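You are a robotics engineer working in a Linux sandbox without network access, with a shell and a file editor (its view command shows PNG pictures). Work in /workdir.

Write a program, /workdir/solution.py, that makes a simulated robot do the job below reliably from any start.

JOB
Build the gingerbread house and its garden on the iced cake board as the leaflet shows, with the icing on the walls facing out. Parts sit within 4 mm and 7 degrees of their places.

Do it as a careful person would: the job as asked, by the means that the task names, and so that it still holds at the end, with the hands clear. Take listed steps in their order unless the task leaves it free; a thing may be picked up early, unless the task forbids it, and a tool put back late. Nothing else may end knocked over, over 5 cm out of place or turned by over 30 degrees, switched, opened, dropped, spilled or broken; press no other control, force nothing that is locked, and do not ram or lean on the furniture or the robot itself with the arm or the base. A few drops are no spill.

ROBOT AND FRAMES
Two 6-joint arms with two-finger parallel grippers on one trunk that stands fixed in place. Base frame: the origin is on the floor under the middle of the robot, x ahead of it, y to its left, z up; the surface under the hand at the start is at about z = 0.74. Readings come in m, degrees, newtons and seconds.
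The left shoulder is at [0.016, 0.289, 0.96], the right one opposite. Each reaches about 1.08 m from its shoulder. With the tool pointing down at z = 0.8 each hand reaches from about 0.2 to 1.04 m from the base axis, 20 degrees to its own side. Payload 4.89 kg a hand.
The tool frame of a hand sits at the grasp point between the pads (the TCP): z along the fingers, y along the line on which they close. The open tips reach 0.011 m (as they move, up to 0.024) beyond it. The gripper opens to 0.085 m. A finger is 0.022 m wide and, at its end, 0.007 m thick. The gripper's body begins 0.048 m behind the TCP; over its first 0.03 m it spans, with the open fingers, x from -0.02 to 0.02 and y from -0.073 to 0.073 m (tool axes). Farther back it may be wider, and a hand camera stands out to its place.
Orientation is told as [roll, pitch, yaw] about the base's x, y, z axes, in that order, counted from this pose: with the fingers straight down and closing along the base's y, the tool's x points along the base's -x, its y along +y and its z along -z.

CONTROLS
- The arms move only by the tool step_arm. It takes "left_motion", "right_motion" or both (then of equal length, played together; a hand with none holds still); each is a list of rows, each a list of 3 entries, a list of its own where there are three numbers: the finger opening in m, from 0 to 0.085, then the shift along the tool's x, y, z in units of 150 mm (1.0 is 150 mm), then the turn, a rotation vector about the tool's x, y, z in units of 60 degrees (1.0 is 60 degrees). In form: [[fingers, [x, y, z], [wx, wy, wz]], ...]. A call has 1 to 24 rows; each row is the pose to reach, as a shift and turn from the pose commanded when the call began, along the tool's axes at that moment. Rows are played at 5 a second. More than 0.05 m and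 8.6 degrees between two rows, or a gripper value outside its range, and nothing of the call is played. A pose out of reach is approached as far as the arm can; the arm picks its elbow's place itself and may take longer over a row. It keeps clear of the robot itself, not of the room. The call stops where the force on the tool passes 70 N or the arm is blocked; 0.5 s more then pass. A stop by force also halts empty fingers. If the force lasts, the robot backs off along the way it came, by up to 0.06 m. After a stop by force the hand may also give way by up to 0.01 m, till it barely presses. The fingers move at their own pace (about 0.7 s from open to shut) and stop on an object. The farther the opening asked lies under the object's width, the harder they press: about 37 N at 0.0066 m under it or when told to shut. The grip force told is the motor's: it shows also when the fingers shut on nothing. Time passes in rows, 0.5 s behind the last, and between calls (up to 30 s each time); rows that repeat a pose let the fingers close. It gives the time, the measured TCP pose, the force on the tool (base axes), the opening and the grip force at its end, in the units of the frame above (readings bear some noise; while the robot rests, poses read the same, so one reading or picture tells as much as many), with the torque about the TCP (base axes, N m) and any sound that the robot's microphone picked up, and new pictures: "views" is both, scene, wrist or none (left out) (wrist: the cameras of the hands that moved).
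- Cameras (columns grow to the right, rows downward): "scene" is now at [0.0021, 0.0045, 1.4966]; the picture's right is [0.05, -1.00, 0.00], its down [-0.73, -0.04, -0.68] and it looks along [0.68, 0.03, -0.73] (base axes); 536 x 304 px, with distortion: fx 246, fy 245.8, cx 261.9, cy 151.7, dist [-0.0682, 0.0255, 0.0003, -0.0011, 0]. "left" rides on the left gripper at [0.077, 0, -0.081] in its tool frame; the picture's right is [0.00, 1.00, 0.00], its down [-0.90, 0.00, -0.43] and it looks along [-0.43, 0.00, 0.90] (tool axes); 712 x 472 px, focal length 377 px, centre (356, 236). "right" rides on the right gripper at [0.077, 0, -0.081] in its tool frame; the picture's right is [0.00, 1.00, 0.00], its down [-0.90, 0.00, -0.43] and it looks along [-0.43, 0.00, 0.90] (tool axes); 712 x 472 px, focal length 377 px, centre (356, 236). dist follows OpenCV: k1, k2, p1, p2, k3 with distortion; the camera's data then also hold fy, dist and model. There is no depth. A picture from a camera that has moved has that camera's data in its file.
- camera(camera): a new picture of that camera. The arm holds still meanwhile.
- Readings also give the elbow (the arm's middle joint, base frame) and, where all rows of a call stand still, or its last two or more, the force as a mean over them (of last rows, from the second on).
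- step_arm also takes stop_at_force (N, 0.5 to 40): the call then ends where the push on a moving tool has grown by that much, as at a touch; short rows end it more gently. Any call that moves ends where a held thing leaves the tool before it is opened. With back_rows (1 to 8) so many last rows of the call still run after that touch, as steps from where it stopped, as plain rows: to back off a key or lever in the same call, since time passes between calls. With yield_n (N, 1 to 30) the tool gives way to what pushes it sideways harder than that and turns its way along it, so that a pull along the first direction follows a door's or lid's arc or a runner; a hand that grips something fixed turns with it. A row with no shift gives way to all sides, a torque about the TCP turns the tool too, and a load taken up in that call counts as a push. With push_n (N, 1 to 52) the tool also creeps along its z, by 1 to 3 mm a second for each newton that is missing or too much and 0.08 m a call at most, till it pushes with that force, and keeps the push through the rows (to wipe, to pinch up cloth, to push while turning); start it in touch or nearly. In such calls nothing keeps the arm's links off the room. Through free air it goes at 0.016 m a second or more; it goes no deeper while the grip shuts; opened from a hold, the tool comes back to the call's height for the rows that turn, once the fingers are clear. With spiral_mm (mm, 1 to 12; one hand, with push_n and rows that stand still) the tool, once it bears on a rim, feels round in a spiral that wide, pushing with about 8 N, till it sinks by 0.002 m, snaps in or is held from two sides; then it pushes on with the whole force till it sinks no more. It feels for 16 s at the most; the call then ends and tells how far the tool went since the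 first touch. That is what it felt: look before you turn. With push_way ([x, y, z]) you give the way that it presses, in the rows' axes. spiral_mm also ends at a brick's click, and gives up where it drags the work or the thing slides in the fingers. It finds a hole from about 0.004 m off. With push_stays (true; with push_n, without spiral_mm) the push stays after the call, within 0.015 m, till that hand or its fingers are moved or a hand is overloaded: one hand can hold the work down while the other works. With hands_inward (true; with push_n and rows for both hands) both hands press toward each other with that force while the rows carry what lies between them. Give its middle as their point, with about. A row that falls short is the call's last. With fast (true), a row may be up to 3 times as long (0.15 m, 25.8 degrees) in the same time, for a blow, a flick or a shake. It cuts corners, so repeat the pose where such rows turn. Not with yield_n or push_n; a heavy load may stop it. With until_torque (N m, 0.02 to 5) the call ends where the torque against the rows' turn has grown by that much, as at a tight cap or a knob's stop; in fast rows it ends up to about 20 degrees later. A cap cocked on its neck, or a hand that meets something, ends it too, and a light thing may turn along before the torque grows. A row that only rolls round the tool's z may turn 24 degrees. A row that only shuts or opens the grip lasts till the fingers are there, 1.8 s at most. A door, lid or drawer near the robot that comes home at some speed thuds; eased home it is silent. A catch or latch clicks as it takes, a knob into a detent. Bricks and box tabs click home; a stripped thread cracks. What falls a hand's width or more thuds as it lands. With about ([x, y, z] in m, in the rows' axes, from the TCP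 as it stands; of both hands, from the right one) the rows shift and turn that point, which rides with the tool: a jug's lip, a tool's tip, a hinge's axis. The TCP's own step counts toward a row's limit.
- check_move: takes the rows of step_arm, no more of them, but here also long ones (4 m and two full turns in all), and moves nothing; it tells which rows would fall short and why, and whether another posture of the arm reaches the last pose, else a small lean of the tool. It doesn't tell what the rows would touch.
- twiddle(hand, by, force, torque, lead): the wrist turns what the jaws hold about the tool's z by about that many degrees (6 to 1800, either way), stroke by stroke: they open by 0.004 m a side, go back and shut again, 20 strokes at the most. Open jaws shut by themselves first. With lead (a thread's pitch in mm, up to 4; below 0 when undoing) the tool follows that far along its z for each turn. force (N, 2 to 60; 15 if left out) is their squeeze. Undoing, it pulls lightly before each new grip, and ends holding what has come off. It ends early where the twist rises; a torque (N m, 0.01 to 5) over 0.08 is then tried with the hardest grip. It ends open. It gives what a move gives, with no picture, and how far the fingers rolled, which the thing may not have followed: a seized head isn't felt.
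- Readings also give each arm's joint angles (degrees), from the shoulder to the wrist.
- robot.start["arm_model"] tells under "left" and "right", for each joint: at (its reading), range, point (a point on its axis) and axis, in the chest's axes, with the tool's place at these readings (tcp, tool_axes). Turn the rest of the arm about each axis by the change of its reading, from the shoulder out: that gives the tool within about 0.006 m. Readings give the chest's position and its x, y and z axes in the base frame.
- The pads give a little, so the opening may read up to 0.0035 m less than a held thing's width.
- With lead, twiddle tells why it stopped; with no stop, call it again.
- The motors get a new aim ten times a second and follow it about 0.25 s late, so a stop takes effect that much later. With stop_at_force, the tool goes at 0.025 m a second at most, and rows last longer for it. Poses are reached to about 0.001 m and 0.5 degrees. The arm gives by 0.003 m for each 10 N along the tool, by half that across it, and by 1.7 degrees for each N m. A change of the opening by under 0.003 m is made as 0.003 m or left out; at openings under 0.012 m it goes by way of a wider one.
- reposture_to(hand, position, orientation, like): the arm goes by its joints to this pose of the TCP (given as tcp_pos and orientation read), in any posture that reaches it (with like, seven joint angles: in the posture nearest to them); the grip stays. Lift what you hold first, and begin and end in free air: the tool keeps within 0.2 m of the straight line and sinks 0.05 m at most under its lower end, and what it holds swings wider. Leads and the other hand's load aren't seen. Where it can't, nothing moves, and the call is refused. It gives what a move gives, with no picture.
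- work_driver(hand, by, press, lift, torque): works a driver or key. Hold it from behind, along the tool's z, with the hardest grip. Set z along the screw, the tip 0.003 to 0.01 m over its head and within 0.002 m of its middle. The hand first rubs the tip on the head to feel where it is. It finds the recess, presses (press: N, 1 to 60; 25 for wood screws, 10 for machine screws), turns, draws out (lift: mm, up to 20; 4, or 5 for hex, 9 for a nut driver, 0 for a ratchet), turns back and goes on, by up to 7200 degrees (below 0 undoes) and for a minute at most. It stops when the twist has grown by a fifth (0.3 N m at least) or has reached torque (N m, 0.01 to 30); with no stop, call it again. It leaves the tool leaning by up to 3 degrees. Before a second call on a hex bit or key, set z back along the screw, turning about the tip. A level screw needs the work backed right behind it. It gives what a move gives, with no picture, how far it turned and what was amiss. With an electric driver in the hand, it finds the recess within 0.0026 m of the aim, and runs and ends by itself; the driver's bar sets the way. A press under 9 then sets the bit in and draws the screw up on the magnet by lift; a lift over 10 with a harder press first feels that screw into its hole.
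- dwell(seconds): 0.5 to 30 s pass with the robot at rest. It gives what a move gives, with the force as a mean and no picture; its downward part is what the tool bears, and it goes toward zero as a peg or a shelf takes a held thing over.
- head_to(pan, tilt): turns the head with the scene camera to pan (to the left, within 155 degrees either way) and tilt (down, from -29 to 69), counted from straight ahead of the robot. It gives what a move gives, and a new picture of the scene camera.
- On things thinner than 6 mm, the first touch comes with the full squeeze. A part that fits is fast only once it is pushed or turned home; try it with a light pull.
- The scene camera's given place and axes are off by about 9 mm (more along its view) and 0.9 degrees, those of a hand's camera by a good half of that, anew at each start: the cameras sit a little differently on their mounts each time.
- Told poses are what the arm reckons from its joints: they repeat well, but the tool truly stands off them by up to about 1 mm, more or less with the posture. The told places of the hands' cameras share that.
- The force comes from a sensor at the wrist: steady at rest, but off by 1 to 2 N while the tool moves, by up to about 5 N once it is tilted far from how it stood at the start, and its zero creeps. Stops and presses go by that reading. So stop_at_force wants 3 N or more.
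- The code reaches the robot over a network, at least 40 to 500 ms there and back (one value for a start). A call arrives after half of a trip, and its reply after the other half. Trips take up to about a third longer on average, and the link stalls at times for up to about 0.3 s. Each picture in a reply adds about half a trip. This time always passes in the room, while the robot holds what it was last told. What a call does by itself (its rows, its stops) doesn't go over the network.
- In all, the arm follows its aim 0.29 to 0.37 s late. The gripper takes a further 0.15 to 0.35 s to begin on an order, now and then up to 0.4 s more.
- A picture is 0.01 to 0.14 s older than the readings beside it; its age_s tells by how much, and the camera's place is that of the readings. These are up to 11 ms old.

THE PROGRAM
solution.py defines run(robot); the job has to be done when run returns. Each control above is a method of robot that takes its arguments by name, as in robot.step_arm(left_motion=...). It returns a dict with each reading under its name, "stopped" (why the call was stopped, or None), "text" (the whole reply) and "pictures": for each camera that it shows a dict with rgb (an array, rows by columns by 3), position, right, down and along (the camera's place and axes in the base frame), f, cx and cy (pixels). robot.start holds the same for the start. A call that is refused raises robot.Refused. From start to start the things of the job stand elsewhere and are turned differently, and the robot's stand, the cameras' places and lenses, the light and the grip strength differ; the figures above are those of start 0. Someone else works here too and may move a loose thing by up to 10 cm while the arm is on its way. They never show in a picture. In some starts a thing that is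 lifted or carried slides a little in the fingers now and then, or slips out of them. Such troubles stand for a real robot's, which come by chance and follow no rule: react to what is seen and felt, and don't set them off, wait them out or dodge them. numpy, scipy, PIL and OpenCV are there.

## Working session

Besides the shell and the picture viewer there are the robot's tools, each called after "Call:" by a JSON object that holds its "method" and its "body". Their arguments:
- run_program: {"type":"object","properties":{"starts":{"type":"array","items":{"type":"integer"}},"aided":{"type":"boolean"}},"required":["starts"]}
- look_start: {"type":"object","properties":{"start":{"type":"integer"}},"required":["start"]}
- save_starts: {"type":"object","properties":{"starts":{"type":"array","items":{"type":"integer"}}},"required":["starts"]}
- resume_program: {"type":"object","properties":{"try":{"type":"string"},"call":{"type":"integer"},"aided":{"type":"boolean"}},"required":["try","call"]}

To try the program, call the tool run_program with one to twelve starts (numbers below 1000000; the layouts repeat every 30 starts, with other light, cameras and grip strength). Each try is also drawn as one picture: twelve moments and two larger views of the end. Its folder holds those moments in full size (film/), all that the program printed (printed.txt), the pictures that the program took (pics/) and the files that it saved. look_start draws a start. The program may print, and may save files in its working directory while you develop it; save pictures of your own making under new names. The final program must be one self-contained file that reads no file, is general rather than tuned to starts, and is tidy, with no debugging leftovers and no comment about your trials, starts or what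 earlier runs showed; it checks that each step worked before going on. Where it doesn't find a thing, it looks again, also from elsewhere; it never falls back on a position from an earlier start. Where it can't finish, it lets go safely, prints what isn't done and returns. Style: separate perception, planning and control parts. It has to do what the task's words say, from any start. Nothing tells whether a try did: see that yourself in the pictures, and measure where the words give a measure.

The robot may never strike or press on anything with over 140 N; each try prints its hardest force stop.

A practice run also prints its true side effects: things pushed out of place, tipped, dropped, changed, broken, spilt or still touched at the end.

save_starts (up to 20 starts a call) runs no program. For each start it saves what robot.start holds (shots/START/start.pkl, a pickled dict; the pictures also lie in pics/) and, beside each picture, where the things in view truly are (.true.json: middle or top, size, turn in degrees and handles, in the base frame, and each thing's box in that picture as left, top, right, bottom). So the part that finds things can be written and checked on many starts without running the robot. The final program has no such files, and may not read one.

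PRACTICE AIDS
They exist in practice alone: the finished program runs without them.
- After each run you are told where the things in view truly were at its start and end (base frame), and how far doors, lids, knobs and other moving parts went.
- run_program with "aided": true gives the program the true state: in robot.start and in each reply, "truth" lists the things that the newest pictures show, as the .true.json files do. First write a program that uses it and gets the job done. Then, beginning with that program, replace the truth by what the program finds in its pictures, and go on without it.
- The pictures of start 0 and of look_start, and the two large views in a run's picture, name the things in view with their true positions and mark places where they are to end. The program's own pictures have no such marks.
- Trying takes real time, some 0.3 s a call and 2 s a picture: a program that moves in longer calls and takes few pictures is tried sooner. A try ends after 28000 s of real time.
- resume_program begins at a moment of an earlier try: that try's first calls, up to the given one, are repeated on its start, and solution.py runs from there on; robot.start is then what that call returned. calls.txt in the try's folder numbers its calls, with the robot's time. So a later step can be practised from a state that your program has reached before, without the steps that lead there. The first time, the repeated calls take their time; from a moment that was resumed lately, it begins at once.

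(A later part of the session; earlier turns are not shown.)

```bash
cd /workdir; cat src/10* src/20* src/30*
```

```text
"""Builds the gingerbread house and its garden with two arms.

The kit is known as a set of solid models. The hand cameras are calibrated on the cake
board, and each part is found by fitting its outline to the pictures. One hand carries a
part to just over its place while the other looks on; the part is lined up by what both
cameras see, lowered under a force guard, and checked before and after it is let go.

Sections: geometry, the kit, perception, planning, control, the job.
Poses are 4 x 4 matrices in metres; the kit's own measures are written in millimetres.
"""
import functools
import itertools
from dataclasses import dataclass, field

import cv2
import numpy as np
from scipy import ndimage
from scipy.spatial import ConvexHull, cKDTree
from scipy.spatial.distance import cdist
from scipy.spatial.transform import Rotation

MM = 0.001
X, Y, Z = np.eye(3)


# ======================================================================================
# Geometry
# ======================================================================================

def pose(position=(0, 0, 0), rotation=None):
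    result = np.eye(4)
    result[:3, 3] = position
    if rotation is not None:
        result[:3, :3] = rotation
    return result


def shift(x=0.0, y=0.0, z=0.0):
    """A translation given in millimetres."""
    return pose(np.array([x, y, z]) * MM)


def spin(vector):
    return Rotation.from_rotvec(vector).as_matrix()


def turn(axis, degrees):
    return pose(rotation=spin(np.radians(degrees) * axis))


def inverse(frame):
    rotation = frame[:3, :3].T
    return pose(-rotation @ frame[:3, 3], rotation)


def squared(frame):
    """A pose with its axes made exactly square again."""
    u, _, v = np.linalg.svd(frame[:3, :3])
    return pose(frame[:3, 3], u @ v)


def apply(frame, points):
    return points @ frame[:3, :3].T + frame[:3, 3]


def unit(vector):
    return vector / (np.linalg.norm(vector, axis=-1, keepdims=True) + 1e-12)


def turn_vector(rotation):
    return Rotation.from_matrix(rotation).as_rotvec()


def swing(a, b):
    """The shortest rotation that takes direction a to direction b."""
    axis = np.cross(a, b)
    angle = np.arctan2(np.linalg.norm(axis), a @ b)
    if np.linalg.norm(axis) < 1e-9:
        axis = np.cross(a, X if abs(a[0]) < 0.9 else Y)
    return spin(unit(axis) * angle)


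def gap(a, b):
    """Distance (m) and angle (degrees) between two poses."""
    cosine = np.clip((np.trace(a[:3, :3].T @ b[:3, :3]) - 1) / 2, -1, 1)
    return np.linalg.norm(a[:3, 3] - b[:3, 3]), np.degrees(np.arccos(cosine))


def wrap(degrees):
    return (degrees + 180) % 360 - 180


def bearing(degrees):
    return np.array([np.cos(np.radians(degrees)), np.sin(np.radians(degrees)), 0.0])


def crossings(points, a, b):
    """For the even-odd rule: is each edge a-b crossed by a ray to the right of each point?"""
    u, v = np.ascontiguousarray(points.T, np.float32)
    (u0, v0), (u1, v1) = (np.float32(ends[:, :2].T[..., None]) for ends in (a, b))
    return ((v0 > v) != (v1 > v)) & (u < u0 + (v - v0) * ((u1 - u0) / (v1 - v0 + 1e-12)))


class Solid:
    """A polyhedron of one colour. A face is a list of loops, anticlockwise from outside."""

    def __init__(self, vertices, faces, colour):
        self.vertices = np.asarray(vertices, float) * MM
        self.loops, self.colour = faces, colour
        edges = [(a, b, number) for number, loops in enumerate(faces) for loop in loops
                 for a, b in zip(loop, loop[1:] + loop[:1])]
        self.tail, self.head, self.face = np.array(edges).T
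        owner = {(a, b): number for a, b, number in edges}
        self.neighbour = np.array([owner[b, a] for a, b, _ in edges])
        self.borders = np.float32(self.face == np.arange(len(faces))[:, None])
        spans = np.cross(self.vertices[self.tail], self.vertices[self.head]) / 2
        areas = self.borders @ spans
        self.normal, self.area = unit(areas), np.linalg.norm(areas, axis=1)
        self.anchor = self.vertices[self.tail[self.borders.argmax(1)]]

    def edge_samples(self, spacing):
        """Rows of point, direction, the normals on both sides and a weight."""
        rows = []
        for edge in np.flatnonzero(self.tail < self.head):
            a, b = self.vertices[self.tail[edge]], self.vertices[self.head[edge]]
            length = np.linalg.norm(b - a)
            count = max(1, round(length / spacing))
            rest = [*(b - a) / length, *self.normal[self.face[edge]],
                    *self.normal[self.neighbour[edge]], length / count / spacing]
            rows += [[*(a + (b - a) * (k + 0.5) / count), *rest] for k in range(count)]
        return np.array(rows)

    def face_samples(self, spacing):
        """Rows of point, normal and area, spread over the surface."""
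        rows = []
        for number, normal in enumerate(self.normal):
            axes, own = swing(Z, normal), self.face == number
            a, b = self.vertices[self.tail[own]] @ axes, self.vertices[self.head[own]] @ axes
            ticks = [np.linspace(low, high, 2 * max(1, round((high - low) / spacing)) + 1)[1::2]
                     for low, high in zip(a.min(0), a.max(0))]
            grid = np.stack(np.meshgrid(*ticks), -1).reshape(-1, 3)
            grid = grid[crossings(grid[:, :2], a, b).sum(0) % 2 == 1] @ axes.T
            rest = [*normal, self.area[number] / max(1, len(grid))]
            rows.append(np.hstack([grid, np.tile(rest, (len(grid), 1))]))
        return np.vstack(rows)


def loft(layers, colour, frame=np.eye(4)):
    """A solid through layers (height, loops) whose loops match point for point."""
    vertices = np.array([(x, y, z) for z, loops in layers for loop in loops for x, y in loop])
    ends = np.cumsum([0] + [len(loop) for loop in layers[0][1]])
    rings, size = [list(range(a, b)) for a, b in zip(ends, ends[1:])], int(ends[-1])
    top = size * (len(layers) - 1)
    faces = [[ring[::-1] for ring in rings], [[i + top for i in ring] for ring in rings]]
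    faces += [[[a + k, b + k, b + k + size, a + k + size]] for k in range(0, top, size)
              for ring in rings for a, b in zip(ring, ring[1:] + ring[:1])]
    return Solid(apply(frame, vertices * MM) / MM, faces, colour)


def prism(loops, low, high, colour, frame=np.eye(4)):
    return loft([(low, loops), (high, loops)], colour, frame)


def circle(radius, sides=20):
    return [radius * bearing(360 * k / sides)[:2] for k in range(sides)]


def rectangle(x0, x1, y0, y1):
    return [(x0, y0), (x1, y0), (x1, y1), (x0, y1)]


def lathe(profile, colour, frame=np.eye(4), sides=20):
    return loft([(z, [circle(radius, sides)]) for radius, z in profile], colour, frame)


def block(low, high, colour):
    return prism([rectangle(low[0], high[0], low[1], high[1])], low[2], high[2], colour)


def thinned(points, spacing):
    """Indices of points that stand about so far apart."""
    return np.unique(np.round(points / spacing), axis=0, return_index=True)[1]


class Shape:
    """Solids that move together, with samples of their edges and surfaces."""

    def __init__(self, solids, bevel=0.25, spacing=3):
        self.solids, self.bevel = solids, bevel * MM
        edges = [solid.edge_samples(0.8 * spacing * MM) for solid in solids]
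        self.edges = np.vstack(edges)
        self.edge_colour = np.repeat([s.colour for s in solids], [len(e) for e in edges])
        faces = [solid.face_samples(spacing * MM) for solid in solids]
        self.faces = np.vstack(faces)
        self.face_colour = np.repeat([s.colour for s in solids], [len(f) for f in faces])
        vertices = np.vstack([solid.vertices for solid in solids])
        self.corners = vertices[ConvexHull(vertices).vertices]
        self.middle = (vertices.min(0) + vertices.max(0)) / 2
        self.radius = np.linalg.norm(vertices - self.middle, axis=1).max()
        points = np.vstack([self.corners, self.edges[:, :3], self.faces[:, :3]])
        self.cloud = points[thinned(points, spacing * MM)]

    def squashed(self, axis, share):
        """This shape, shorter by a share along an axis."""
        scale = (np.eye(3) - share * np.outer(axis, axis)) / MM
        return Shape([Solid(s.vertices @ scale, s.loops, s.colour) for s in self.solids])


@dataclass(eq=False)
class Body:
    shape: Shape
    pose: np.ndarray

    def cloud(self):
        return apply(self.pose, self.shape.cloud)

    def corners(self):
        return apply(self.pose, self.shape.corners)

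    def middle(self):
        return apply(self.pose, self.shape.middle)


# ======================================================================================
# The hand, the kit, and the places that the leaflet gives the parts
# ======================================================================================

WHITE, BLACK, LAWN, STONE, GINGER, CHOCOLATE, AMBER, GREEN, RED, YELLOW = range(10)

FULLY_OPEN = 85     # finger openings are counted in millimetres
HOUSE_Y = 28        # the middle of the house on the board; the garden gate is toward -y
HALF_SPAN = 45      # from there to each wall
ROOF_SLOPE = 40
ROOF_APEX = 106
RIDGE_SEAT = 86
RIDGE_TOP = RIDGE_SEAT + 26
BOARD_HEIGHT = 8    # this and the next two are heights over the table
TRAY_HEIGHT = 10
STAND_HEIGHT = 33
TABLE_Z = 0.74
UPRIGHT = turn(X, 90)


def tip_reach(opening):
    """How far the fingertips stand beyond the TCP."""
    return np.interp(opening, (25, 45, 65, 85), (24, 22, 18, 11))


@functools.lru_cache(maxsize=None)
def hand_boxes(opening):
    """The +y half of a hand as boxes in the tool frame: low corners and high corners."""
    y, tip = opening / 2, tip_reach(opening)
    knuckle = np.interp(opening, (0, 25, 45, 85), (68, 73, 74, 74))
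    boxes = np.array([
        ((-11, y, tip - 38), (11, y + 7.5, tip)),                       # pad
        ((-8, y + 1, tip - 44), (8, y + 13, tip - 5)),                  # finger
        ((-19.5, y, tip - 62), (19.5, y + 15, tip - 36)),               # inner link
        ((-14, y, tip - 58), (14, min(y + 39, 74), tip - 42)),          # outer link, in steps
        ((-14, y, tip - 72), (14, min(y + 50, 74), tip - 58)),
        ((-14, 0, -96), (14, knuckle, tip - 72)),
        ((-20, -1, -102), (20, 42, -48)),                               # palm
        ((-38, -1, -190), (38, 38, -100)),                              # coupling
        ((-58, -1, -124), (-36, 20, -83)),                              # connector
        ((36, -1, -130), (62, 12, -102)),                               # camera bracket
        ((58, -1, -122), (100, 22, -76))], np.float32)                  # camera
    return boxes[:, 0], boxes[:, 1]


@functools.lru_cache(maxsize=None)
def hand_shape(opening):
    boxes = list(zip(*hand_boxes(opening)))
    boxes += [((low[0], -high[1], low[2]), (high[0], -low[1], high[2])) for low, high in boxes]
    return Shape([block(low, high, BLACK) for low, high in boxes], 0, 12)


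def mirrored(half):
    return half + [(-x, z) for x, z in reversed(half) if x > 0]


def biscuit(half_outline, colour, thickness=7, trim=()):
    """A standing biscuit: x along it, y through it, z up from its foot."""
    slab = prism([mirrored(half_outline)], -thickness / 2, thickness / 2, colour, UPRIGHT)
    return Shape([slab, *trim])


def on_slope(along, out):
    """The point of a gable that lies so far down its slope from the apex, and so far out."""
    cosine, sine, _ = bearing(ROOF_SLOPE)
    return along * cosine + out * sine, ROOF_APEX - along * sine + out * cosine


def gable_shape(with_door):
    doorway = [(7, 39), (13, 30), (13, 0)] * with_door
    arch = mirrored([(7, 39.6), (14, 30), (14, 2), (17.4, 2), (17.4, 32.5), (8.8, 43.4)])
    trim = [prism([arch], 3.5, 4.6, WHITE, UPRIGHT)] * with_door
    slot = [(39.4, 0), (40.9, 2.5), (40.9, 31.4), (49.1, 31.4), (49.1, 2.5), (50.6, 0)]
    tab = [on_slope(*p) for p in ((57, 0), (57, 10), (55, 13), (45, 13), (43, 10), (43, 0))]
    notch = [(9.6, 98), (8.6, 96), (8.6, 90.2)]
    return biscuit(doorway + slot + [(62, 0), (62, 54)] + tab + notch, GINGER, trim=trim)


def rail(x, y, angle, length, width, height):
    """A ridge of icing; at angle 0 it runs along y."""
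    half = [(width / 2, 0), (width / 2, height - 2.5), (width / 2 - 1.6, height)]
    frame = shift(x, y) @ turn(Z, angle) @ UPRIGHT
    return prism([mirrored(half)], -length / 2, length / 2, WHITE, frame)


def board_shape():
    """The cake board; z is counted from its lawn."""
    corners = [(125, 85), (-125, 85), (-125, -85), (125, -85)]
    lawn = [np.array(c) + 20 * bearing(90 * k + a)[:2]
            for k, c in enumerate(corners) for a in np.linspace(0, 90, 5)]
    solids = [prism([lawn], -0.2, 0, LAWN),
              lathe([(13, 0), (11, 9), (7, 16)], WHITE, shift(122, -70))]
    solids += [lathe([(6.6, 0), (6.5, 0.2)], STONE, shift(4 * (-1) ** k, -40 - 17 * k), 14)
               for k in range(4)]
    for side, way in itertools.product((-1, 1), repeat=2):
        solids += [rail(side * HALF_SPAN + way * 6.7, HOUSE_Y, 0, 63.4, 5.2, 8.8),
                   rail(side * HALF_SPAN, HOUSE_Y + way * 65, 90, 11.2, 4, 9),
                   rail(side * 56, -82 + way * 6.7, 90, 51.3, 5.2, 6),
                   rail(side * 56 + way * 33, -82, 0, 11.2, 4.2, 6),
                   rail(side * 112 + way * 29, HOUSE_Y, 0, 11.2, 4.2, 7),
                   rail(side * 98, HOUSE_Y + way * 6.7, 90, 15.2, 5.2, 7),
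                   rail(side * 126, HOUSE_Y + way * 6.7, 90, 15.2, 5.2, 7)]
    return Shape(solids, 0)


@dataclass(eq=False)
class Grip:
    frame: np.ndarray   # the tool's pose in the part's frame
    width: float        # of the part between the pads
    force: float        # newtons that it takes to hold the part well
    cost: float


def top_grips(width, force, floors, headings=(0, 180), spots=(0,), skew_cost=0):
    """Grips from above, upright or leaning, whose fingertips come down to one of the floors."""
    grips = []
    for floor, heading, spot, lean in itertools.product(floors, headings, spots,
                                                        (0, 14, -14, 27, -27, 40, -40)):
        cosine, sine, _ = bearing(abs(lean))
        frame = (shift(spot, 0, floor + 10 * cosine + 11 * sine) @ turn(Z, heading)
                 @ turn(Y, 180 + lean) @ shift(z=10 - tip_reach(width)))
        cost = ((lean / 11) ** 2 + abs(spot) / 10 + abs(floor - floors[0]) / 3
                    + skew_cost * abs(bearing(heading)[1]))
        grips.append(Grip(frame, width, force, cost))
    return grips


@dataclass(eq=False)
class Kind:
    name: str
    shape: Shape
    grips: list
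    turns: tuple                    # turns about z that leave it as it is
    entry: float                    # how far short of its seat it first meets something
    holder: Shape = None            # what holds it on its tray
    height: float = TRAY_HEIGHT     # of its origin there
    icing: tuple = ()               # patches: side (y), range of |x|, range of z, whether iced
    give: float = 0                 # the share by which a grip presses it together
< truncated lines 362-464 >
...3, 0.38), (0.06, 0.02, 0.55)],
    AMBER: [(0.15, 0.28, 0.4), (0.15, 0.30, 0.9), (0.14, 0.35, 1.5)],
    GREEN: [(-0.23, 0.21, 0.15), (-0.22, 0.19, 0.5), (-0.36, 0.30, 0.8), (-0.26, 0.21, 1.1)],
    RED: [(0.47, 0.34, 0.6), (0.38, 0.13, 1.4), (0.48, 0.05, 1.1), (0.40, 0.03, 0.6)],
    YELLOW: [(0.11, 0.43, 0.6), (0.09, 0.65, 1.2), (0.05, 0.50, 1.5)],
}
LOOKS_LIKE = {STONE: (GINGER, CHOCOLATE, AMBER), GINGER: (AMBER,)}
SHADE_ORIGIN, SHADE_STEP, SHADE_CELLS = (-0.6, -0.3, 0), (0.01, 0.01, 0.05), (130, 120, 36)


@functools.lru_cache(maxsize=None)
def colour_tables():
    """For each material and each cell of the shades: how surely it is of that material."""
    weights = np.array([1, 1, 0.15])
    cells = (np.indices(SHADE_CELLS).reshape(3, -1).T * SHADE_STEP + SHADE_ORIGIN) * weights
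    distance = {}
    for colour, shades in SHADES.items():
        distance[colour] = np.inf
        for a, b in zip(shades * weights, shades[1:] * weights):
            share = np.clip((cells - a) @ (b - a) / np.sum((b - a) ** 2), 0, 1)[:, None]
            distance[colour] = np.minimum(distance[colour],
                                          np.linalg.norm(cells - a - share * (b - a), axis=1))
    tables = {}
    for colour in SHADES:
        rivals = set(SHADES) - {colour, STONE, *LOOKS_LIKE.get(colour, ())}
        lead = np.min([distance[rival] for rival in rivals], axis=0) - distance[colour]
        tables[colour] = np.clip(0.5 + lead / 0.06, 0, 1).astype(np.float32)
    return tables


def camera_pose(picture):
    axes = np.array([picture["right"], picture["down"], picture["along"]]).T
    return squared(pose(picture["position"], axes))


def neutral_colour(picture):
    """How the grey table looks to a camera."""
    pixels = np.asarray(picture["rgb"], float)[::4, ::4].reshape(-1, 3)
    grey = (np.ptp(pixels, axis=1) < 0.25 * pixels.max(1)) & (pixels.max(1) < 250)
    grey &= pixels.mean(1) > 0.55 * np.percentile(pixels.mean(1), 85)
    return np.median(pixels[grey], axis=0) if grey.sum() > 200 else np.full(3, 170.0)


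class Camera:
    """A pinhole camera at a pose, with the hands that may hide things from it."""

    def __init__(self, picture, frame, hands=()):
        self.pose, self.hands = frame, list(hands)
        self.focal = picture["f"]
        self.centre = np.array([picture["cx"], picture["cy"]]) - 0.5
        self.size = np.array(np.shape(picture["rgb"])[1::-1])

    def project(self, points):
        local = apply(inverse(self.pose), points)
        return local[..., :2] / np.maximum(local[..., 2:], MM) * self.focal + self.centre

    def shows(self, pixels, margin=0):
        return np.all((pixels >= margin) & (pixels <= self.size - 1 - margin), axis=-1)

    def rays(self, pixels):
        local = np.column_stack([(pixels - self.centre) / self.focal, np.ones(len(pixels))])
        return local @ self.pose[:3, :3].T

    def cast(self, bodies, pixels):
        """Which of the bodies (its index, else -1) and which colour each pixel should show."""
        depth = np.full(len(pixels), np.inf)
        owner, colour = np.full(len(pixels), -1), np.full(len(pixels), WHITE)
        rays, (u, v) = unit(self.rays(pixels)), np.ascontiguousarray(pixels.T)
        for index, body in enumerate([*bodies, *self.hands]):
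            to_body = body.middle() - self.pose[:3, 3]
            if to_body @ to_body - np.max(rays @ to_body, initial=0) ** 2 > body.shape.radius ** 2:
                continue
            to_camera = inverse(self.pose) @ body.pose
            eye = inverse(to_camera)[:3, 3]
            for solid in body.shape.solids:
                local = apply(to_camera, solid.vertices)
                if local[:, 2].min() < 10 * MM:
                    continue
                flat = local[:, :2] / local[:, 2:] * self.focal + self.centre
                (u0, v0), (u1, v1) = flat.min(0), flat.max(0)
                near = np.flatnonzero((u > u0) & (u < u1) & (v > v0) & (v < v1))
                if not len(near):
                    continue
                crossed = crossings(pixels[near], flat[solid.tail], flat[solid.head])
                height = np.sum((solid.anchor - eye) * solid.normal, axis=1)
                front = height < 0
                hit = (solid.borders[front] @ crossed.astype(np.float32)).astype(np.int8) & 1
                slant = np.minimum(solid.normal[front] @ body.pose[:3, :3].T @ rays[near].T, -1e-9)
                reach = np.where(hit, height[front, None] / slant, np.inf).min(0, initial=np.inf)
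                closer = reach < np.minimum(depth[near], 3)
                near = near[closer]
                depth[near], owner[near], colour[near] = reach[closer], index, solid.colour
        return owner, colour

    def exposure(self, body, scene, chosen):
        """Where the chosen surface samples of a body show, and how many pixels each covers."""
        faces = body.shape.faces[chosen]
        to_eye = apply(inverse(body.pose), self.pose[:3, 3]) - faces[:, :3]
        area = faces[:, 6] * np.sum(unit(to_eye) * faces[:, 3:6], axis=1) / np.sum(to_eye ** 2, axis=1)
        pixels = self.project(apply(body.pose, faces[:, :3]))
        seen = (area > 0) & self.shows(pixels, 3)
        owner, colour = self.cast(scene, pixels[seen])
        seen[seen] = (owner == scene.index(body)) & (colour == body.shape.face_colour[chosen][seen])
        return pixels, seen * area * self.focal ** 2


class View(Camera):
    """A camera with its picture, whose colours are told against the neutral one."""

    def __init__(self, picture, frame, neutral, hands=()):
        super().__init__(picture, frame, hands)
        rgb = (np.asarray(picture["rgb"]) / neutral).astype(np.float32)
        if picture.get("dist") is not None:
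            lens = np.array([[self.focal, 0, self.centre[0]], [0, self.focal, self.centre[1]], Z])
            rgb = cv2.undistort(rgb, lens, np.array(picture["dist"], float))
        self.rgb = cv2.GaussianBlur(rgb, (0, 0), 0.7)
        r, g, b = cv2.split(self.rgb)
        shades = (r - g) / (r + g + 0.08), (g - b) / (g + b + 0.08), np.maximum(r, g)
        cells = [((value - origin) / step + 0.5).astype(int)
                 for value, origin, step in zip(shades, SHADE_ORIGIN, SHADE_STEP)]
        self.cells = np.ravel_multi_index(cells, SHADE_CELLS, mode="clip")
        self.masks = {}

    def mask(self, colour):
        """How much each pixel is of this colour, from 0 to 1."""
        if colour not in self.masks:
            self.masks[colour] = colour_tables()[colour][self.cells]
        return self.masks[colour]

    def patches(self, colour):
        """The mask of a colour with lines of icing filled in."""
        if (colour, "filled") not in self.masks:
            disc = cv2.getStructuringElement(cv2.MORPH_ELLIPSE, (9, 9))
            self.masks[colour, "filled"] = cv2.morphologyEx(self.mask(colour), cv2.MORPH_CLOSE, disc)
        return self.masks[colour, "filled"]

    def islands(self, colour):
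        """The patches of a colour but for those that, like a floor, run out of the picture."""
        if (colour, "islands") not in self.masks:
            patches = self.patches(colour)
            labels = cv2.connectedComponents((patches > 0.3).astype(np.uint8))[1]
            rim = np.concatenate([labels[0], labels[-1], labels[:, 0], labels[:, -1]])
            self.masks[colour, "islands"] = patches * ~np.isin(labels, rim)
        return self.masks[colour, "islands"]

    def unhidden(self):
        """1 where no hand stands in the picture, else 0."""
        result = np.ones(self.rgb.shape[:2], np.float32)
        for hand in self.hands:
            for solid in hand.shape.solids:
                points = apply(hand.pose, solid.vertices)
                if apply(inverse(self.pose), points)[:, 2].min() > 10 * MM:
                    hull = cv2.convexHull(np.round(self.project(points)).astype(np.int32))
                    cv2.fillConvexPoly(result, hull, 0)
        return cv2.erode(result, np.ones((7, 7), np.uint8))


def sample(image, pixels):
    """Bilinear values of an image at a two-dimensional array of pixel positions."""
    return cv2.remap(image, pixels.astype(np.float32), None, cv2.INTER_LINEAR,
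                     borderMode=cv2.BORDER_REPLICATE)


class Outline:
    """The points at which a body should stand out from what lies behind it in a view."""

    def __init__(self, view, body, scene):
        self.view, self.body = view, body
        edges = body.shape.edges
        to_eye = apply(inverse(body.pose), view.pose[:3, 3]) - edges[:, :3]
        left, right = (np.sum(to_eye * edges[:, k:k + 3], axis=1) > 0 for k in (6, 9))
        pixels = view.project(apply(body.pose, edges[:, :3]))
        keep = (left != right) & view.shows(pixels, 4)
        edges, pixels, colour = edges[keep], pixels[keep], body.shape.edge_colour[keep]
        forward = edges[:, 3:6] * np.where(left[keep], MM, -MM)[:, None]
        along = view.project(apply(body.pose, edges[:, :3] + forward)) - pixels
        outward = unit(along)[:, ::-1] * (-1, 1)
        probes = pixels + np.array([-2.5, -0.3, 0.3, 2.5])[:, None, None] * outward
        owner, seen = (a.reshape(4, -1) for a in view.cast(scene, probes.reshape(-1, 2)))
        keep = ((owner[1] == scene.index(body)) & np.all(seen[:2] == colour, axis=0)
                & np.all((seen[2:] != colour) & (seen[2:] != BLACK), axis=0))
        rounded = edges[:, :3] - body.shape.bevel * unit(edges[:, 6:9] + edges[:, 9:12])
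        self.points, self.outward, self.colour = rounded[keep], outward[keep], colour[keep]
        self.weight = np.minimum(1, edges[keep, 12] * np.linalg.norm(along[keep], axis=1) * 0.7)
        self.found = np.zeros(len(self.points), bool)
        self.target = pixels[keep]

    def pixels(self):
        return self.view.project(apply(self.body.pose, self.points))

    def match(self, reach):
        """Looks for the colour step within so many pixels across each point."""
        if not len(self.points):
            return
        steps = np.arange(-reach - 4, reach + 4.25, 0.5)
        pixels = self.pixels()
        line = pixels[:, None] + steps[:, None] * self.outward[:, None]
        sideways = self.outward[:, None, ::-1] * (1, -1)
        rgb = sum(sample(self.view.rgb, line + k * sideways) for k in (-1, 0, 1)) / 3
        own = np.zeros(line.shape[:2], np.float32)
        for colour in np.unique(self.colour):
            own[self.colour == colour] = sample(self.view.mask(colour), line[self.colour == colour])
        own = ndimage.uniform_filter1d(own, 7, axis=1)
        dark = ndimage.uniform_filter1d(sample(self.view.mask(BLACK), line), 7, axis=1)
        slope = np.linalg.norm(rgb[:, 8:-6] - rgb[:, 6:-8], axis=2)
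        before, here, after = slope[:, :-2], slope[:, 1:-1], slope[:, 2:]
        contrast = own[:, 3:-13] - own[:, 13:-3]
        valid = (here >= before) & (here > after) & (contrast > 0.3) & (dark[:, 13:-3] < 0.6)
        offsets = steps[8:-8]
        merit = valid * contrast * here / (here + 0.08) * np.exp(-0.5 * (offsets / reach) ** 2)
        best = np.arange(len(merit)), merit.argmax(1)
        bend = np.minimum(before[best] - 2 * here[best] + after[best], -1e-6)
        offset = offsets[best[1]] + np.clip(0.25 * (before[best] - after[best]) / bend, -0.5, 0.5)
        self.found = merit[best] > 0.05
        self.target = pixels + offset[:, None] * self.outward

    def errors(self):
        return np.sum((self.target - self.pixels()) * self.outward, axis=1)

    def gradients(self):
        """The points in the base frame, and the pixels that each moves outward per metre."""
        points = apply(self.body.pose, self.points)
        local = apply(inverse(self.view.pose), points)
        inward = -np.sum(self.outward * local[:, :2], axis=1) / local[:, 2]
        gradient = np.column_stack([self.outward, inward]) * self.view.focal / local[:, 2:]
        return points, gradient @ self.view.pose[:3, :3].T


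class Freedom:
    """Six unknowns of a fit. They move each group (frame, members) along that frame's axes."""

    def __init__(self, millimetres, degrees, *groups):
        self.spread = np.r_[np.ones(3) * millimetres * MM, np.radians(np.ones(3) * degrees)]
        self.groups = [(frame.copy(), members) for frame, members in groups]
        self.value = np.zeros(6)

    def columns(self, outline, points, gradient):
        result = np.zeros((len(points), 6))
        for frame, members in self.groups:
            sign = (outline.body in members) - (outline.view in members)
            if sign:
                moment = np.cross(points - frame[:3, 3], gradient)
                result += sign * np.hstack([gradient @ frame[:3, :3], moment @ frame[:3, :3]])
        return result * self.spread

    def advance(self, step):
        self.value += step
        motion = step * self.spread
        for frame, members in self.groups:
            change = frame @ pose(motion[:3], spin(motion[3:])) @ inverse(frame)
            for member in members:
                member.pose = squared(change @ member.pose)


def own_freedom(thing, millimetres, degrees):
    return Freedom(millimetres, degrees, (thing.pose, [thing]))


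def level_freedom(point, members, millimetres, degrees):
    """A freedom along the base's axes, turning about a point."""
    return Freedom(millimetres, degrees, (pose(point), members))


def fit(views, bodies, scene, freedoms, reaches=(10, 5, 3, 2)):
    """Moves bodies and cameras within their freedoms till the outlines lie on the pictures."""
    for reach in reaches:
        outlines = [Outline(view, body, scene) for view in views for body in bodies]
        for outline in outlines:
            outline.match(reach)
        for scale in (0.6 * reach, 0.35 * reach, 0.25 * reach):
            normal = np.eye(6 * len(freedoms))
            pull = -np.concatenate([freedom.value for freedom in freedoms])
            for outline in outlines:
                if outline.found.any():
                    errors, (points, gradient) = outline.errors(), outline.gradients()
                    weight = outline.found * outline.weight / (1 + (errors / scale) ** 2) ** 2
                    rows = np.hstack([f.columns(outline, points, gradient) for f in freedoms])
                    weighted = rows.T * weight / max(1.0, 0.3 * reach) ** 2
                    normal += weighted @ rows
                    pull += weighted @ errors
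            for freedom, step in zip(freedoms, np.linalg.solve(normal, pull).reshape(-1, 6)):
                freedom.advance(step)


def agreement(views, body, scene):
    """The share of a body's expected outline that the pictures bear out."""
    good, total = 0.0, 3.0
    for view in views:
        outline = Outline(view, body, scene)
        outline.match(3)
        good += outline.weight @ (outline.found & (np.abs(outline.errors()) < 1.5))
        total += outline.weight.sum()
    return good / total
```

```bash
cd /workdir; sed -n 136,229p src/20*; sed -n 1,16p src/30*
```

```text
    height: float = TRAY_HEIGHT     # of its origin there
    icing: tuple = ()               # patches: side (y), range of |x|, range of z, whether iced
    give: float = 0                 # the share by which a grip presses it together

    @property
    def colour(self):
        return self.shape.solids[0].colour


def make_kinds():
    def rails(length):
        return Shape([rail(0, y, 90, length, 5.2, 8) for y in (-6.7, 6.7)], 0)

    def stand(top):
        return Shape([lathe([(14, top - 23), (14, top)], WHITE, sides=8)], 0)

    half, full = (0, 180), tuple(range(0, 360, 30))
    pin = lathe([(0.6, -10), (1.8, -7), (1.8, 0)], WHITE, sides=10)
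    dome = [(8.6, 0), (8.4, 10), (7.2, 14), (4.6, 17), (1.5, 18)]
    boughs = [(26, 0), (26, 9), (17.5, 26), (21.5, 26), (13, 44), (16.3, 44)]
    holes = [rectangle(x - 4.8, x + 4.8, -8.3, 8.3)[::-1] for x in (-HALF_SPAN, HALF_SPAN)]
    roof = Shape([prism([rectangle(-68, 68, -48.9, 36.1), *holes], 0, 6, GINGER),
                  lathe([(11.2, 6), (11.2, 17), (8, 22)], RED)])
    wall = biscuit([(62, 0), (62, 62), (50.8, 62), (49.2, 59.5), (49.2, 30.6), (40.8, 30.6),
                    (40.8, 59.5), (39.2, 62)], GINGER)
    ridge = biscuit([(40.6, 0), (40.6, 4.5), (49.4, 4.5), (49.4, 0), (66, 0), (66, 26)],
                    CHOCOLATE, 16)
    tall = biscuit([(4.2, 30.5), (4.2, 2.5), (5.8, 0), *boughs, (0.5, 78)], GREEN)
    low = biscuit([*boughs, (8.7, 60), (5.8, 60), (4.2, 57.5), (4.2, 29.5)], GREEN)
    fence = biscuit([(30, 0), (30, 29), (24, 36), (18, 29), (12, 36), (6, 29), (0, 36)], GINGER)
    lollipop = Shape([lathe([(16, -4), (16, 4)], GINGER, shift(z=66) @ UPRIGHT, 28),
                      lathe([(0.8, 0), (2.1, 3), (2.1, 50)], WHITE, sides=10)])
    chimney = Shape([lathe([(9, 0), (9, 30)], AMBER), pin,
                     lathe([(10.5, 30), (10.5, 33), (7.5, 36)], WHITE)])
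    panes, middle, plain = ((22, 36), (19, 37)), ((0, 15), (25, 56)), ((18, 36), (15, 58))
    kinds = [
        Kind("roof panel", roof, top_grips(22, 2.2, (8,), full, skew_cost=4), (0,), 13,
             give=0.022),
        Kind("window gable", gable_shape(False), top_grips(7, 2, (70,)), half, 62, rails(72),
             icing=tuple((y, *p, p is middle) for y in (-1, 1) for p in (middle, plain))),
        Kind("door gable", gable_shape(True), top_grips(7, 2, (70,)), (0,), 62, rails(72),
             icing=((-1, *panes, True), (1, (0, 15), (44, 58), False))),
        Kind("side wall", wall, top_grips(7, 2, (43,)), (0,), 9, rails(72),
             icing=((-1, (7, 29), (16, 42), True), (1, *plain, False))),
        Kind("ridge bar", ridge, top_grips(16, 2, (7,)), half, 12),
        Kind("tall tree half", tall, top_grips(7, 1.6, (62, 60, 58)), half, 60, rails(40)),
        Kind("low tree half", low, top_grips(7, 1.6, (36, 42)), half, 7, rails(40)),
        Kind("fence", fence, top_grips(60, 1.6, (12, 15), (90, 270))
             + top_grips(7, 1.6, (19,), spots=(18, -18)), half, 6, rails(40)),
        Kind("lollipop", lollipop, top_grips(32, 1.3, (57,), (90, 270)), half, 14, stand(20), 13),
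        Kind("chimney", chimney, top_grips(21, 1.4, (20,), full), full, 10, stand(0), STAND_HEIGHT)]
    kinds += [Kind(name + " gumdrop", Shape([lathe(dome, colour), pin]),
                   top_grips(17, 1.3, (2.5,), full), full, 10, stand(0), STAND_HEIGHT)
              for name, colour in (("green", GREEN), ("yellow", YELLOW), ("red", RED))]
    return {kind.name: kind for kind in kinds}


# The slots of the kit's two racks: what stands in each, and where.
RACKS = (
    (("side wall", 0, -85), ("side wall", 0, -35), ("door gable", 0, 25), ("window gable", 0, 85)),
    (("low tree half", -42.5, -25), ("low tree half", 42.5, -25), ("fence", 127.5, -25),
     ("tall tree half", -42.5, 25), ("tall tree half", 42.5, 25), ("fence", 127.5, 25),
     ("yellow gumdrop", -57.5, -90), ("chimney", -7.5, -90), ("green gumdrop", 42.5, -90),
     ("red gumdrop", 92.5, -90), ("lollipop", 142.5, -90)))


@dataclass(eq=False)
class Place:
    kind: Kind
    pose: np.ndarray                            # on the board
    supports: list = field(default_factory=list)  # the places whose parts carry this one


def make_places(kinds):
    """The places in the order of the leaflet's steps."""
    def at(name, x, y, z=0, heading=0, supports=(), tilt=0):
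        frame = shift(x, y, z) @ turn(Z, heading) @ turn(X, tilt)
        return Place(kinds[name], frame, list(supports))

    sides, (roof_x, roof_z) = (-1, 1), on_slope(50, 0)
    walls = [at("side wall", s * HALF_SPAN, HOUSE_Y, 0, s * 90) for s in sides]
    gables = [at("window gable", 0, HOUSE_Y + HALF_SPAN, 0, 180, walls),
              at("door gable", 0, HOUSE_Y - HALF_SPAN, 0, 0, walls)]
    ridge = at("ridge bar", 0, HOUSE_Y, RIDGE_SEAT, 90, gables)
    roofs = [at("roof panel", s * roof_x, HOUSE_Y, roof_z, s * 90, gables, ROOF_SLOPE)
             for s in sides]
    sweets = [at(name, 0, HOUSE_Y + y, RIDGE_TOP, 0, [ridge]) for name, y in
              (("chimney", 48), ("green gumdrop", 16), ("yellow gumdrop", -16), ("red gumdrop", -48))]
    lows = [at("low tree half", s * 112, HOUSE_Y) for s in sides]
    talls = [at("tall tree half", s * 112, HOUSE_Y, 0, 90, [low]) for s, low in zip(sides, lows)]
    garden = [at("fence", s * 56, -82) for s in sides] + [at("lollipop", 122, -70, 2)]
    return [*walls, *gables, ridge, *roofs, *sweets, *lows, *talls, *garden]


# ======================================================================================
# Perception
# ======================================================================================

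# How each material looks, from shade to shine: redness, yellowness and brightness.
SHADES = {
    WHITE: [(0.01, 0.04, 0.42), (-0.01, 0.06, 0.6), (0.01, 0.01, 0.7), (0, 0.01, 2)],
    BLACK: [(0.03, 0.04, 0), (0.01, 0.02, 0.26)],
    LAWN: [(-0.12, 0.28, 0.25), (-0.13, 0.25, 0.8), (-0.11, 0.23, 1.3)],
    STONE: [(0.20, 0.17, 0.3), (0.18, 0.12, 0.7), (0.10, 0.04, 1)],
    GINGER: [(0.27, 0.34, 0.2), (0.21, 0.22, 0.4), (0.20, 0.24, 1.2), (0.14, 0.13, 0.8)],
    CHOCOLATE: [(0.23, 0.16, 0.12), (0.13, 0.07, 0.42), (0.07, 0.03, 0.38), (0.06, 0.02, 0.55)],
    AMBER: [(0.15, 0.28, 0.4), (0.15, 0.30, 0.9), (0.14, 0.35, 1.5)],
    GREEN: [(-0.23, 0.21, 0.15), (-0.22, 0.19, 0.5), (-0.36, 0.30, 0.8), (-0.26, 0.21, 1.1)],
    RED: [(0.47, 0.34, 0.6), (0.38, 0.13, 1.4), (0.48, 0.05, 1.1), (0.40, 0.03, 0.6)],
    YELLOW: [(0.11, 0.43, 0.6), (0.09, 0.65, 1.2), (0.05, 0.50, 1.5)],
```

```bash
cd /workdir; cat src/35* src/38*
```

```text
def spread_out(body, count):
    """Indices of about so many of a body's surface samples."""
    total = len(body.shape.faces)
    return np.random.default_rng(0).permutation(total)[:count]


def coverage(views, body, scene):
    """The share of a body's surface in view that has the right colour."""
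    good, total, chosen = 0.0, 1.0, spread_out(body, 240)
    colours = body.shape.face_colour[chosen]
    for view in views:
        pixels, area = view.exposure(body, scene, chosen)
        for colour in np.unique(colours):
            good += (area * (colours == colour)) @ sample(view.patches(colour), pixels[None])[0]
        total += area.sum()
    return good / total


@dataclass(eq=False)
class Part(Body):
    kind: Kind


def icing_match(views, part, scene):
    """From -1 to 1: how well the icing shows where it should, and only there. 0 if unseen."""
    x, _, z, _, side = (part.shape.faces[:, :5] / (MM, MM, MM, 1, 1)).T
    votes = []
    for face, (x0, x1), (z0, z1), iced in part.kind.icing:
        chosen = np.flatnonzero((side * face > 0.9) & (abs(x) > x0) & (abs(x) < x1)
                                & (z > z0) & (z < z1))
        pale, total = 0.0, 1e-6
        for view in views:
            if face * unit(view.pose[:3, 3] - part.middle()) @ part.pose[:3, 1] > 0.25:
                pixels, area = view.exposure(part, scene, chosen)
                pale += area @ (1 - sample(view.mask(GINGER), pixels[None])[0])
                total += area.sum()
        votes.append(min(1, total / 200) * (1 if (pale / total > 0.12) == iced else -1))
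    return sum(votes) / max(1, sum(map(abs, votes)))


class Carving:
    """Level layers of a patch of space, each telling where the views agree on a colour."""

    def __init__(self, views, centre, reach, step=2.5 * MM):
        self.views, self.step = views, step
        ticks = np.arange(-reach, reach, step)
        self.grid = np.stack(np.meshgrid(centre[0] + ticks, centre[1] + ticks, [0]), -1)[:, :, 0]
        self.layers = {}

    def layer(self, colour, height):
        key = colour, round(height / self.step)
        if key not in self.layers:
            ayes, noes = 1e-3, 0
            for view in self.views:
                pixels = view.project(self.grid + key[1] * self.step * Z)
                shown = view.shows(pixels) * sample(view.unhidden, pixels)
                ayes += shown * sample(view.islands(colour), pixels)
                noes += shown * (1 - sample(view.patches(colour), pixels))
            support = np.minimum(1, ayes / min(len(self.views), 2.5)) ** 2
            self.layers[key] = (np.exp(-3.5 * noes / (ayes + noes)) * support).astype(np.float32)
        return self.layers[key]

    def kernels(self, points, slabs):
        """For each slab of a turned shape: its inside less a rim around it."""
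        half = int(np.abs(points[:, :2]).max() / self.step) + 6
        cells = np.round(points[:, :2] / self.step).astype(int) + half
        insides, rims = [], []
        for slab in slabs:
            inside = np.zeros((2 * half + 1,) * 2, np.uint8)
            inside[cells[slab, 1], cells[slab, 0]] = 1
            inside = cv2.morphologyEx(inside, cv2.MORPH_CLOSE, np.ones((3, 3), np.uint8))
            inside = ndimage.binary_fill_holes(inside)
            distance = cv2.distanceTransform((~inside).astype(np.uint8), cv2.DIST_L2, 3)
            insides.append(inside)
            rims.append((distance > 1.9) & (distance < 4.5))
        insides, rims = np.array(insides, np.float32), np.array(rims, np.float32)
        return insides / insides.sum() - 0.6 * rims / rims.sum()

    def candidates(self, bodies, headings, count):
        """The likeliest (score, level motion) for bodies that are given round the origin."""
        colour, points = bodies[0].shape.solids[0].colour, []
        for body in bodies:
            faces = body.shape.faces[body.shape.face_colour == colour]
            points.append(apply(body.pose, faces[:, :3] - 1.5 * MM * faces[:, 3:6]))
        points = np.vstack(points)
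        low, high = points[:, 2].min(), points[:, 2].max()
        layers = int(np.clip((high - low) / (7 * MM), 1, 6))
        heights = np.linspace(low, high, 2 * layers + 1)[1::2]
        slabs = [np.abs(points[:, 2] - height) < 3.5 * MM for height in heights]
        best = np.full(self.grid.shape[:2], -1.0, np.float32)
        turned = np.zeros_like(best)
        for heading in headings:
            kernels = self.kernels(apply(turn(Z, heading), points), slabs)
            score = sum(cv2.filter2D(self.layer(colour, height), -1, kernel,
                                     borderType=cv2.BORDER_CONSTANT)
                        for height, kernel in zip(heights, kernels))
            turned[score > best] = heading
            best = np.maximum(best, score)
        found = []
        while len(found) < count and best.max() > 0.12:
            cell = np.unravel_index(best.argmax(), best.shape)
            found.append((best[cell], pose(self.grid[cell]) @ turn(Z, float(turned[cell]))))
            best[np.linalg.norm(self.grid - self.grid[cell], axis=2) < 7 * self.step] = 0
        return found


def overlaps(body, others):
    """Whether a body would take up a good deal of the room that another one takes."""
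    cloud = body.cloud()[::5]
    for other in others:
        if np.linalg.norm(body.middle() - other.middle()) < body.shape.radius + other.shape.radius:
            near = cKDTree(other.cloud()).query(cloud, distance_upper_bound=4 * MM)[0]
            if np.isfinite(near).mean() > 0.2:
                return True
    return False


def holder_of(part):
    """What holds a part on its tray, as a list of bodies."""
    return [Body(part.kind.holder, part.pose.copy())] if part.kind.holder else []


def merit(views, part, scene):
    """From 0 to about 1: how well the pictures bear out a part at its pose."""
    return (agreement(views, part, scene) * coverage(views, part, scene)
            * (1 + 0.3 * icing_match(views, part, scene)))


def try_pose(views, kind, frame, scene, in_holder):
    """Fits a part near a pose, either way round; gives its merit and the part."""
    def fitted(start, reaches):
        part = Part(kind.shape, start, kind)
        tilt, rise = (1.5, 1) if in_holder else (8, 6)
        for stage in (reaches, (3, 2)):
            whole = scene + [part] + holder_of(part) * in_holder
            freedom = level_freedom(part.middle(), [part], (5, 5, rise), (tilt, tilt, 8))
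            fit(views, [part], whole, [freedom], stage)
        return merit(views, part, whole), part

    results = [fitted(frame, (8, 5) if in_holder else (16, 12, 8, 5))]
    if 180 not in kind.turns and results[0][0] > 0.2:
        pivots = [pose()] + [pose(kind.shape.middle)] * int(abs(kind.shape.middle[1]) > 2 * MM)
        results += [fitted(results[0][1].pose @ pivot @ turn(Z, 180) @ inverse(pivot), ())
                    for pivot in pivots]
    return max(results, key=lambda result: result[0])


def find_rack(carvings, slots, table_z):
    """The parts that stand in a rack with these slots (kind, x, y), and the rack's holders."""
    def filled(frame):
        return [Part(kind.shape, frame @ shift(x, y, table_z / MM + kind.height), kind)
                for kind, x, y in slots]

    candidates = [(score, frame, carving.views) for carving in carvings
                  for score, frame in carving.candidates(filled(pose()), range(0, 360, 4), 2)]
    best = 0.35, [], []
    for _, frame, views in sorted(candidates, key=lambda candidate: -candidate[0]):
        for half_turn in (0, 180):
            parts = filled(frame @ turn(Z, half_turn))
            holders = [holder for part in parts for holder in holder_of(part)]
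            scene = parts + holders
            fit(views, parts, scene, [level_freedom(frame[:3, 3], scene, (5, 5, 0.5), (0, 0, 4))])
            fit(views, parts, scene, [own_freedom(part, (1, 0.5, 0.3), 1) for part in parts], (3,))
            merits = np.array([merit(views, part, scene) for part in parts])
            if merits.mean() > best[0]:
                best = merits.mean(), list(itertools.compress(parts, merits > 0.35)), holders
            if best[0] > 0.62:
                return best[1:]
    return best[1:]


def find_parts(carvings, kind, count, scene, table_z):
    """Up to so many parts of a kind that are laid out in the carvings' patches."""
    parts = [body for body in scene if isinstance(body, Part)]
    headings = [0] if len(kind.turns) > 2 else range(0, 180, 6)
    rest = pose(Z * (table_z + kind.height * MM) - kind.shape.middle * (1, 1, 0))
    candidates = [(score, frame @ rest, carving.views) for carving in carvings
                  for score, frame in carving.candidates([Body(kind.shape, rest)], headings, 24)]
    tried = []
    for _, frame, views in sorted(candidates, key=lambda candidate: -candidate[0]):
        sure = [part for score, part in tried if score > 0.68]
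        if len(tried) > 11 or len(sure) >= count and len(tried) > count:
            break
        if not overlaps(Body(kind.shape, frame), parts + sure):
            tried.append(try_pose(views, kind, frame, scene, kind.holder is not None))
    found = []
    for score, part in sorted(tried, key=lambda pair: -pair[0]):
        if score > 0.45 and len(found) < count and not overlaps(part, parts + found):
            found.append(part)
    return found


class World:
    """What is known of the table: the board, the parts yet to use and those built in."""

    def __init__(self):
        self.kinds = make_kinds()
        self.places = make_places(self.kinds)
        self.board = Body(board_shape(), None)
        self.stock, self.holders, self.built = [], [], {}

    @property
    def table_z(self):
        return self.board.pose[2, 3] - BOARD_HEIGHT * MM

    def site(self):
        return [self.board, *self.built.values()]

    def scene(self):
        return [*self.site(), *self.holders, *self.stock]

    def lacking(self, kind):
        wanted = sum(place.kind is kind and place not in self.built for place in self.places)
        return wanted - sum(part.kind is kind for part in self.stock)

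    def seat(self, place):
        """Where a part has to go, given how the parts that carry it really stand."""
        planned = self.board.pose @ place.pose
        if not place.supports or not all(support in self.built for support in place.supports):
            return planned
        cloud, joints, moved = apply(planned, place.kind.shape.cloud), [], []
        for support in place.supports:
            actual = self.built[support].pose
            ideal = nearest_turn(support.kind, self.board.pose @ support.pose, actual)
            near = cKDTree(apply(ideal, support.kind.shape.cloud)).query(cloud)[0] < 4 * MM
            joints.append(cloud[near].mean(0) + 10 * MM * np.array([X, Y, -X, -Y]))
            moved.append(apply(actual @ inverse(ideal), joints[-1]))
        joints, moved = np.vstack(joints), np.vstack(moved)
        a, b = joints - joints.mean(0), moved - moved.mean(0)
        twist = np.degrees(np.arctan2(np.cross(a, b)[:, 2].sum(), np.sum(a * b)))
        return pose(moved.mean(0)) @ turn(Z, twist) @ pose(-joints.mean(0)) @ planned

    def misfit(self, place, part):
        """How far (mm, degrees) a part is from its place on the board."""
        ideal = nearest_turn(part.kind, self.board.pose @ place.pose, part.pose)
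        middle = pose(part.shape.middle)
        distance, angle = gap(ideal @ middle, part.pose @ middle)
        return distance / MM, angle


def nearest_turn(kind, target, actual):
    """Of the poses that are as good as the target for this kind, the nearest to the actual one."""
    if len(kind.turns) > 2:
        return pose(target[:3, 3], swing(actual[:3, 2], target[:3, 2]) @ actual[:3, :3])
    return min((target @ turn(Z, angle) for angle in kind.turns), key=lambda t: gap(t, actual)[1])


def board_candidate(views, shape, centre, reach, height):
    """Where the lawn seems to lie, but for a half turn; None if it doesn't show."""
    carving = Carving(views, centre, reach, 6 * MM)
    found = carving.candidates([Body(shape, pose(Z * height))], range(0, 180, 3), 1)
    return found[0][1] @ pose(Z * height) if found and found[0][0] > 0.3 else None


def between_pads(hold, grip):
    """A part's pose in the tool frame, once the pads have squared it up and centred it."""
    pad = shift(z=tip_reach(grip.width) - 10)
    error = inverse(pad) @ hold @ grip.frame @ pad
    error = pose(error[:3, 3] * (1, 0, 1), spin(turn_vector(error[:3, :3]) * Y))
    return pad @ error @ inverse(grip.frame @ pad)


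def hold_freedom(arm, scale):
    """How a held part can slide and turn between the pads."""
    pad = arm.pose @ shift(z=tip_reach(arm.width) - 10)
    roll = 4 if arm.width > 16.5 else 0.5
    return Freedom(scale * np.array([3, 0.5, 3]), scale * np.array([0.8, 4, roll]), (pad, [arm.load]))


def find_in_hand(views, arm, scene):
    """Fits a held part, which may have slid in the fingers; gives how well it then matches."""
    part, pad = arm.load, arm.pose @ shift(z=tip_reach(arm.width) - 10)
    known, results = part.pose, []
    for slide, pitch in ((0, 0), (5, 0), (-5, 0), (10, 0), (3, 9), (3, -9), (8, 18), (8, -18)):
        part.pose = pad @ shift(z=slide) @ turn(Y, pitch) @ inverse(pad) @ known
        fit(views, [part], scene, [hold_freedom(arm, 1)], (10, 6, 4, 2))
        results.append((agreement(views, part, scene) * coverage(views, part, scene), part.pose))
        if results[-1][0] > 0.6:
            break
    score, part.pose = max(results, key=lambda result: result[0])
    return score
```

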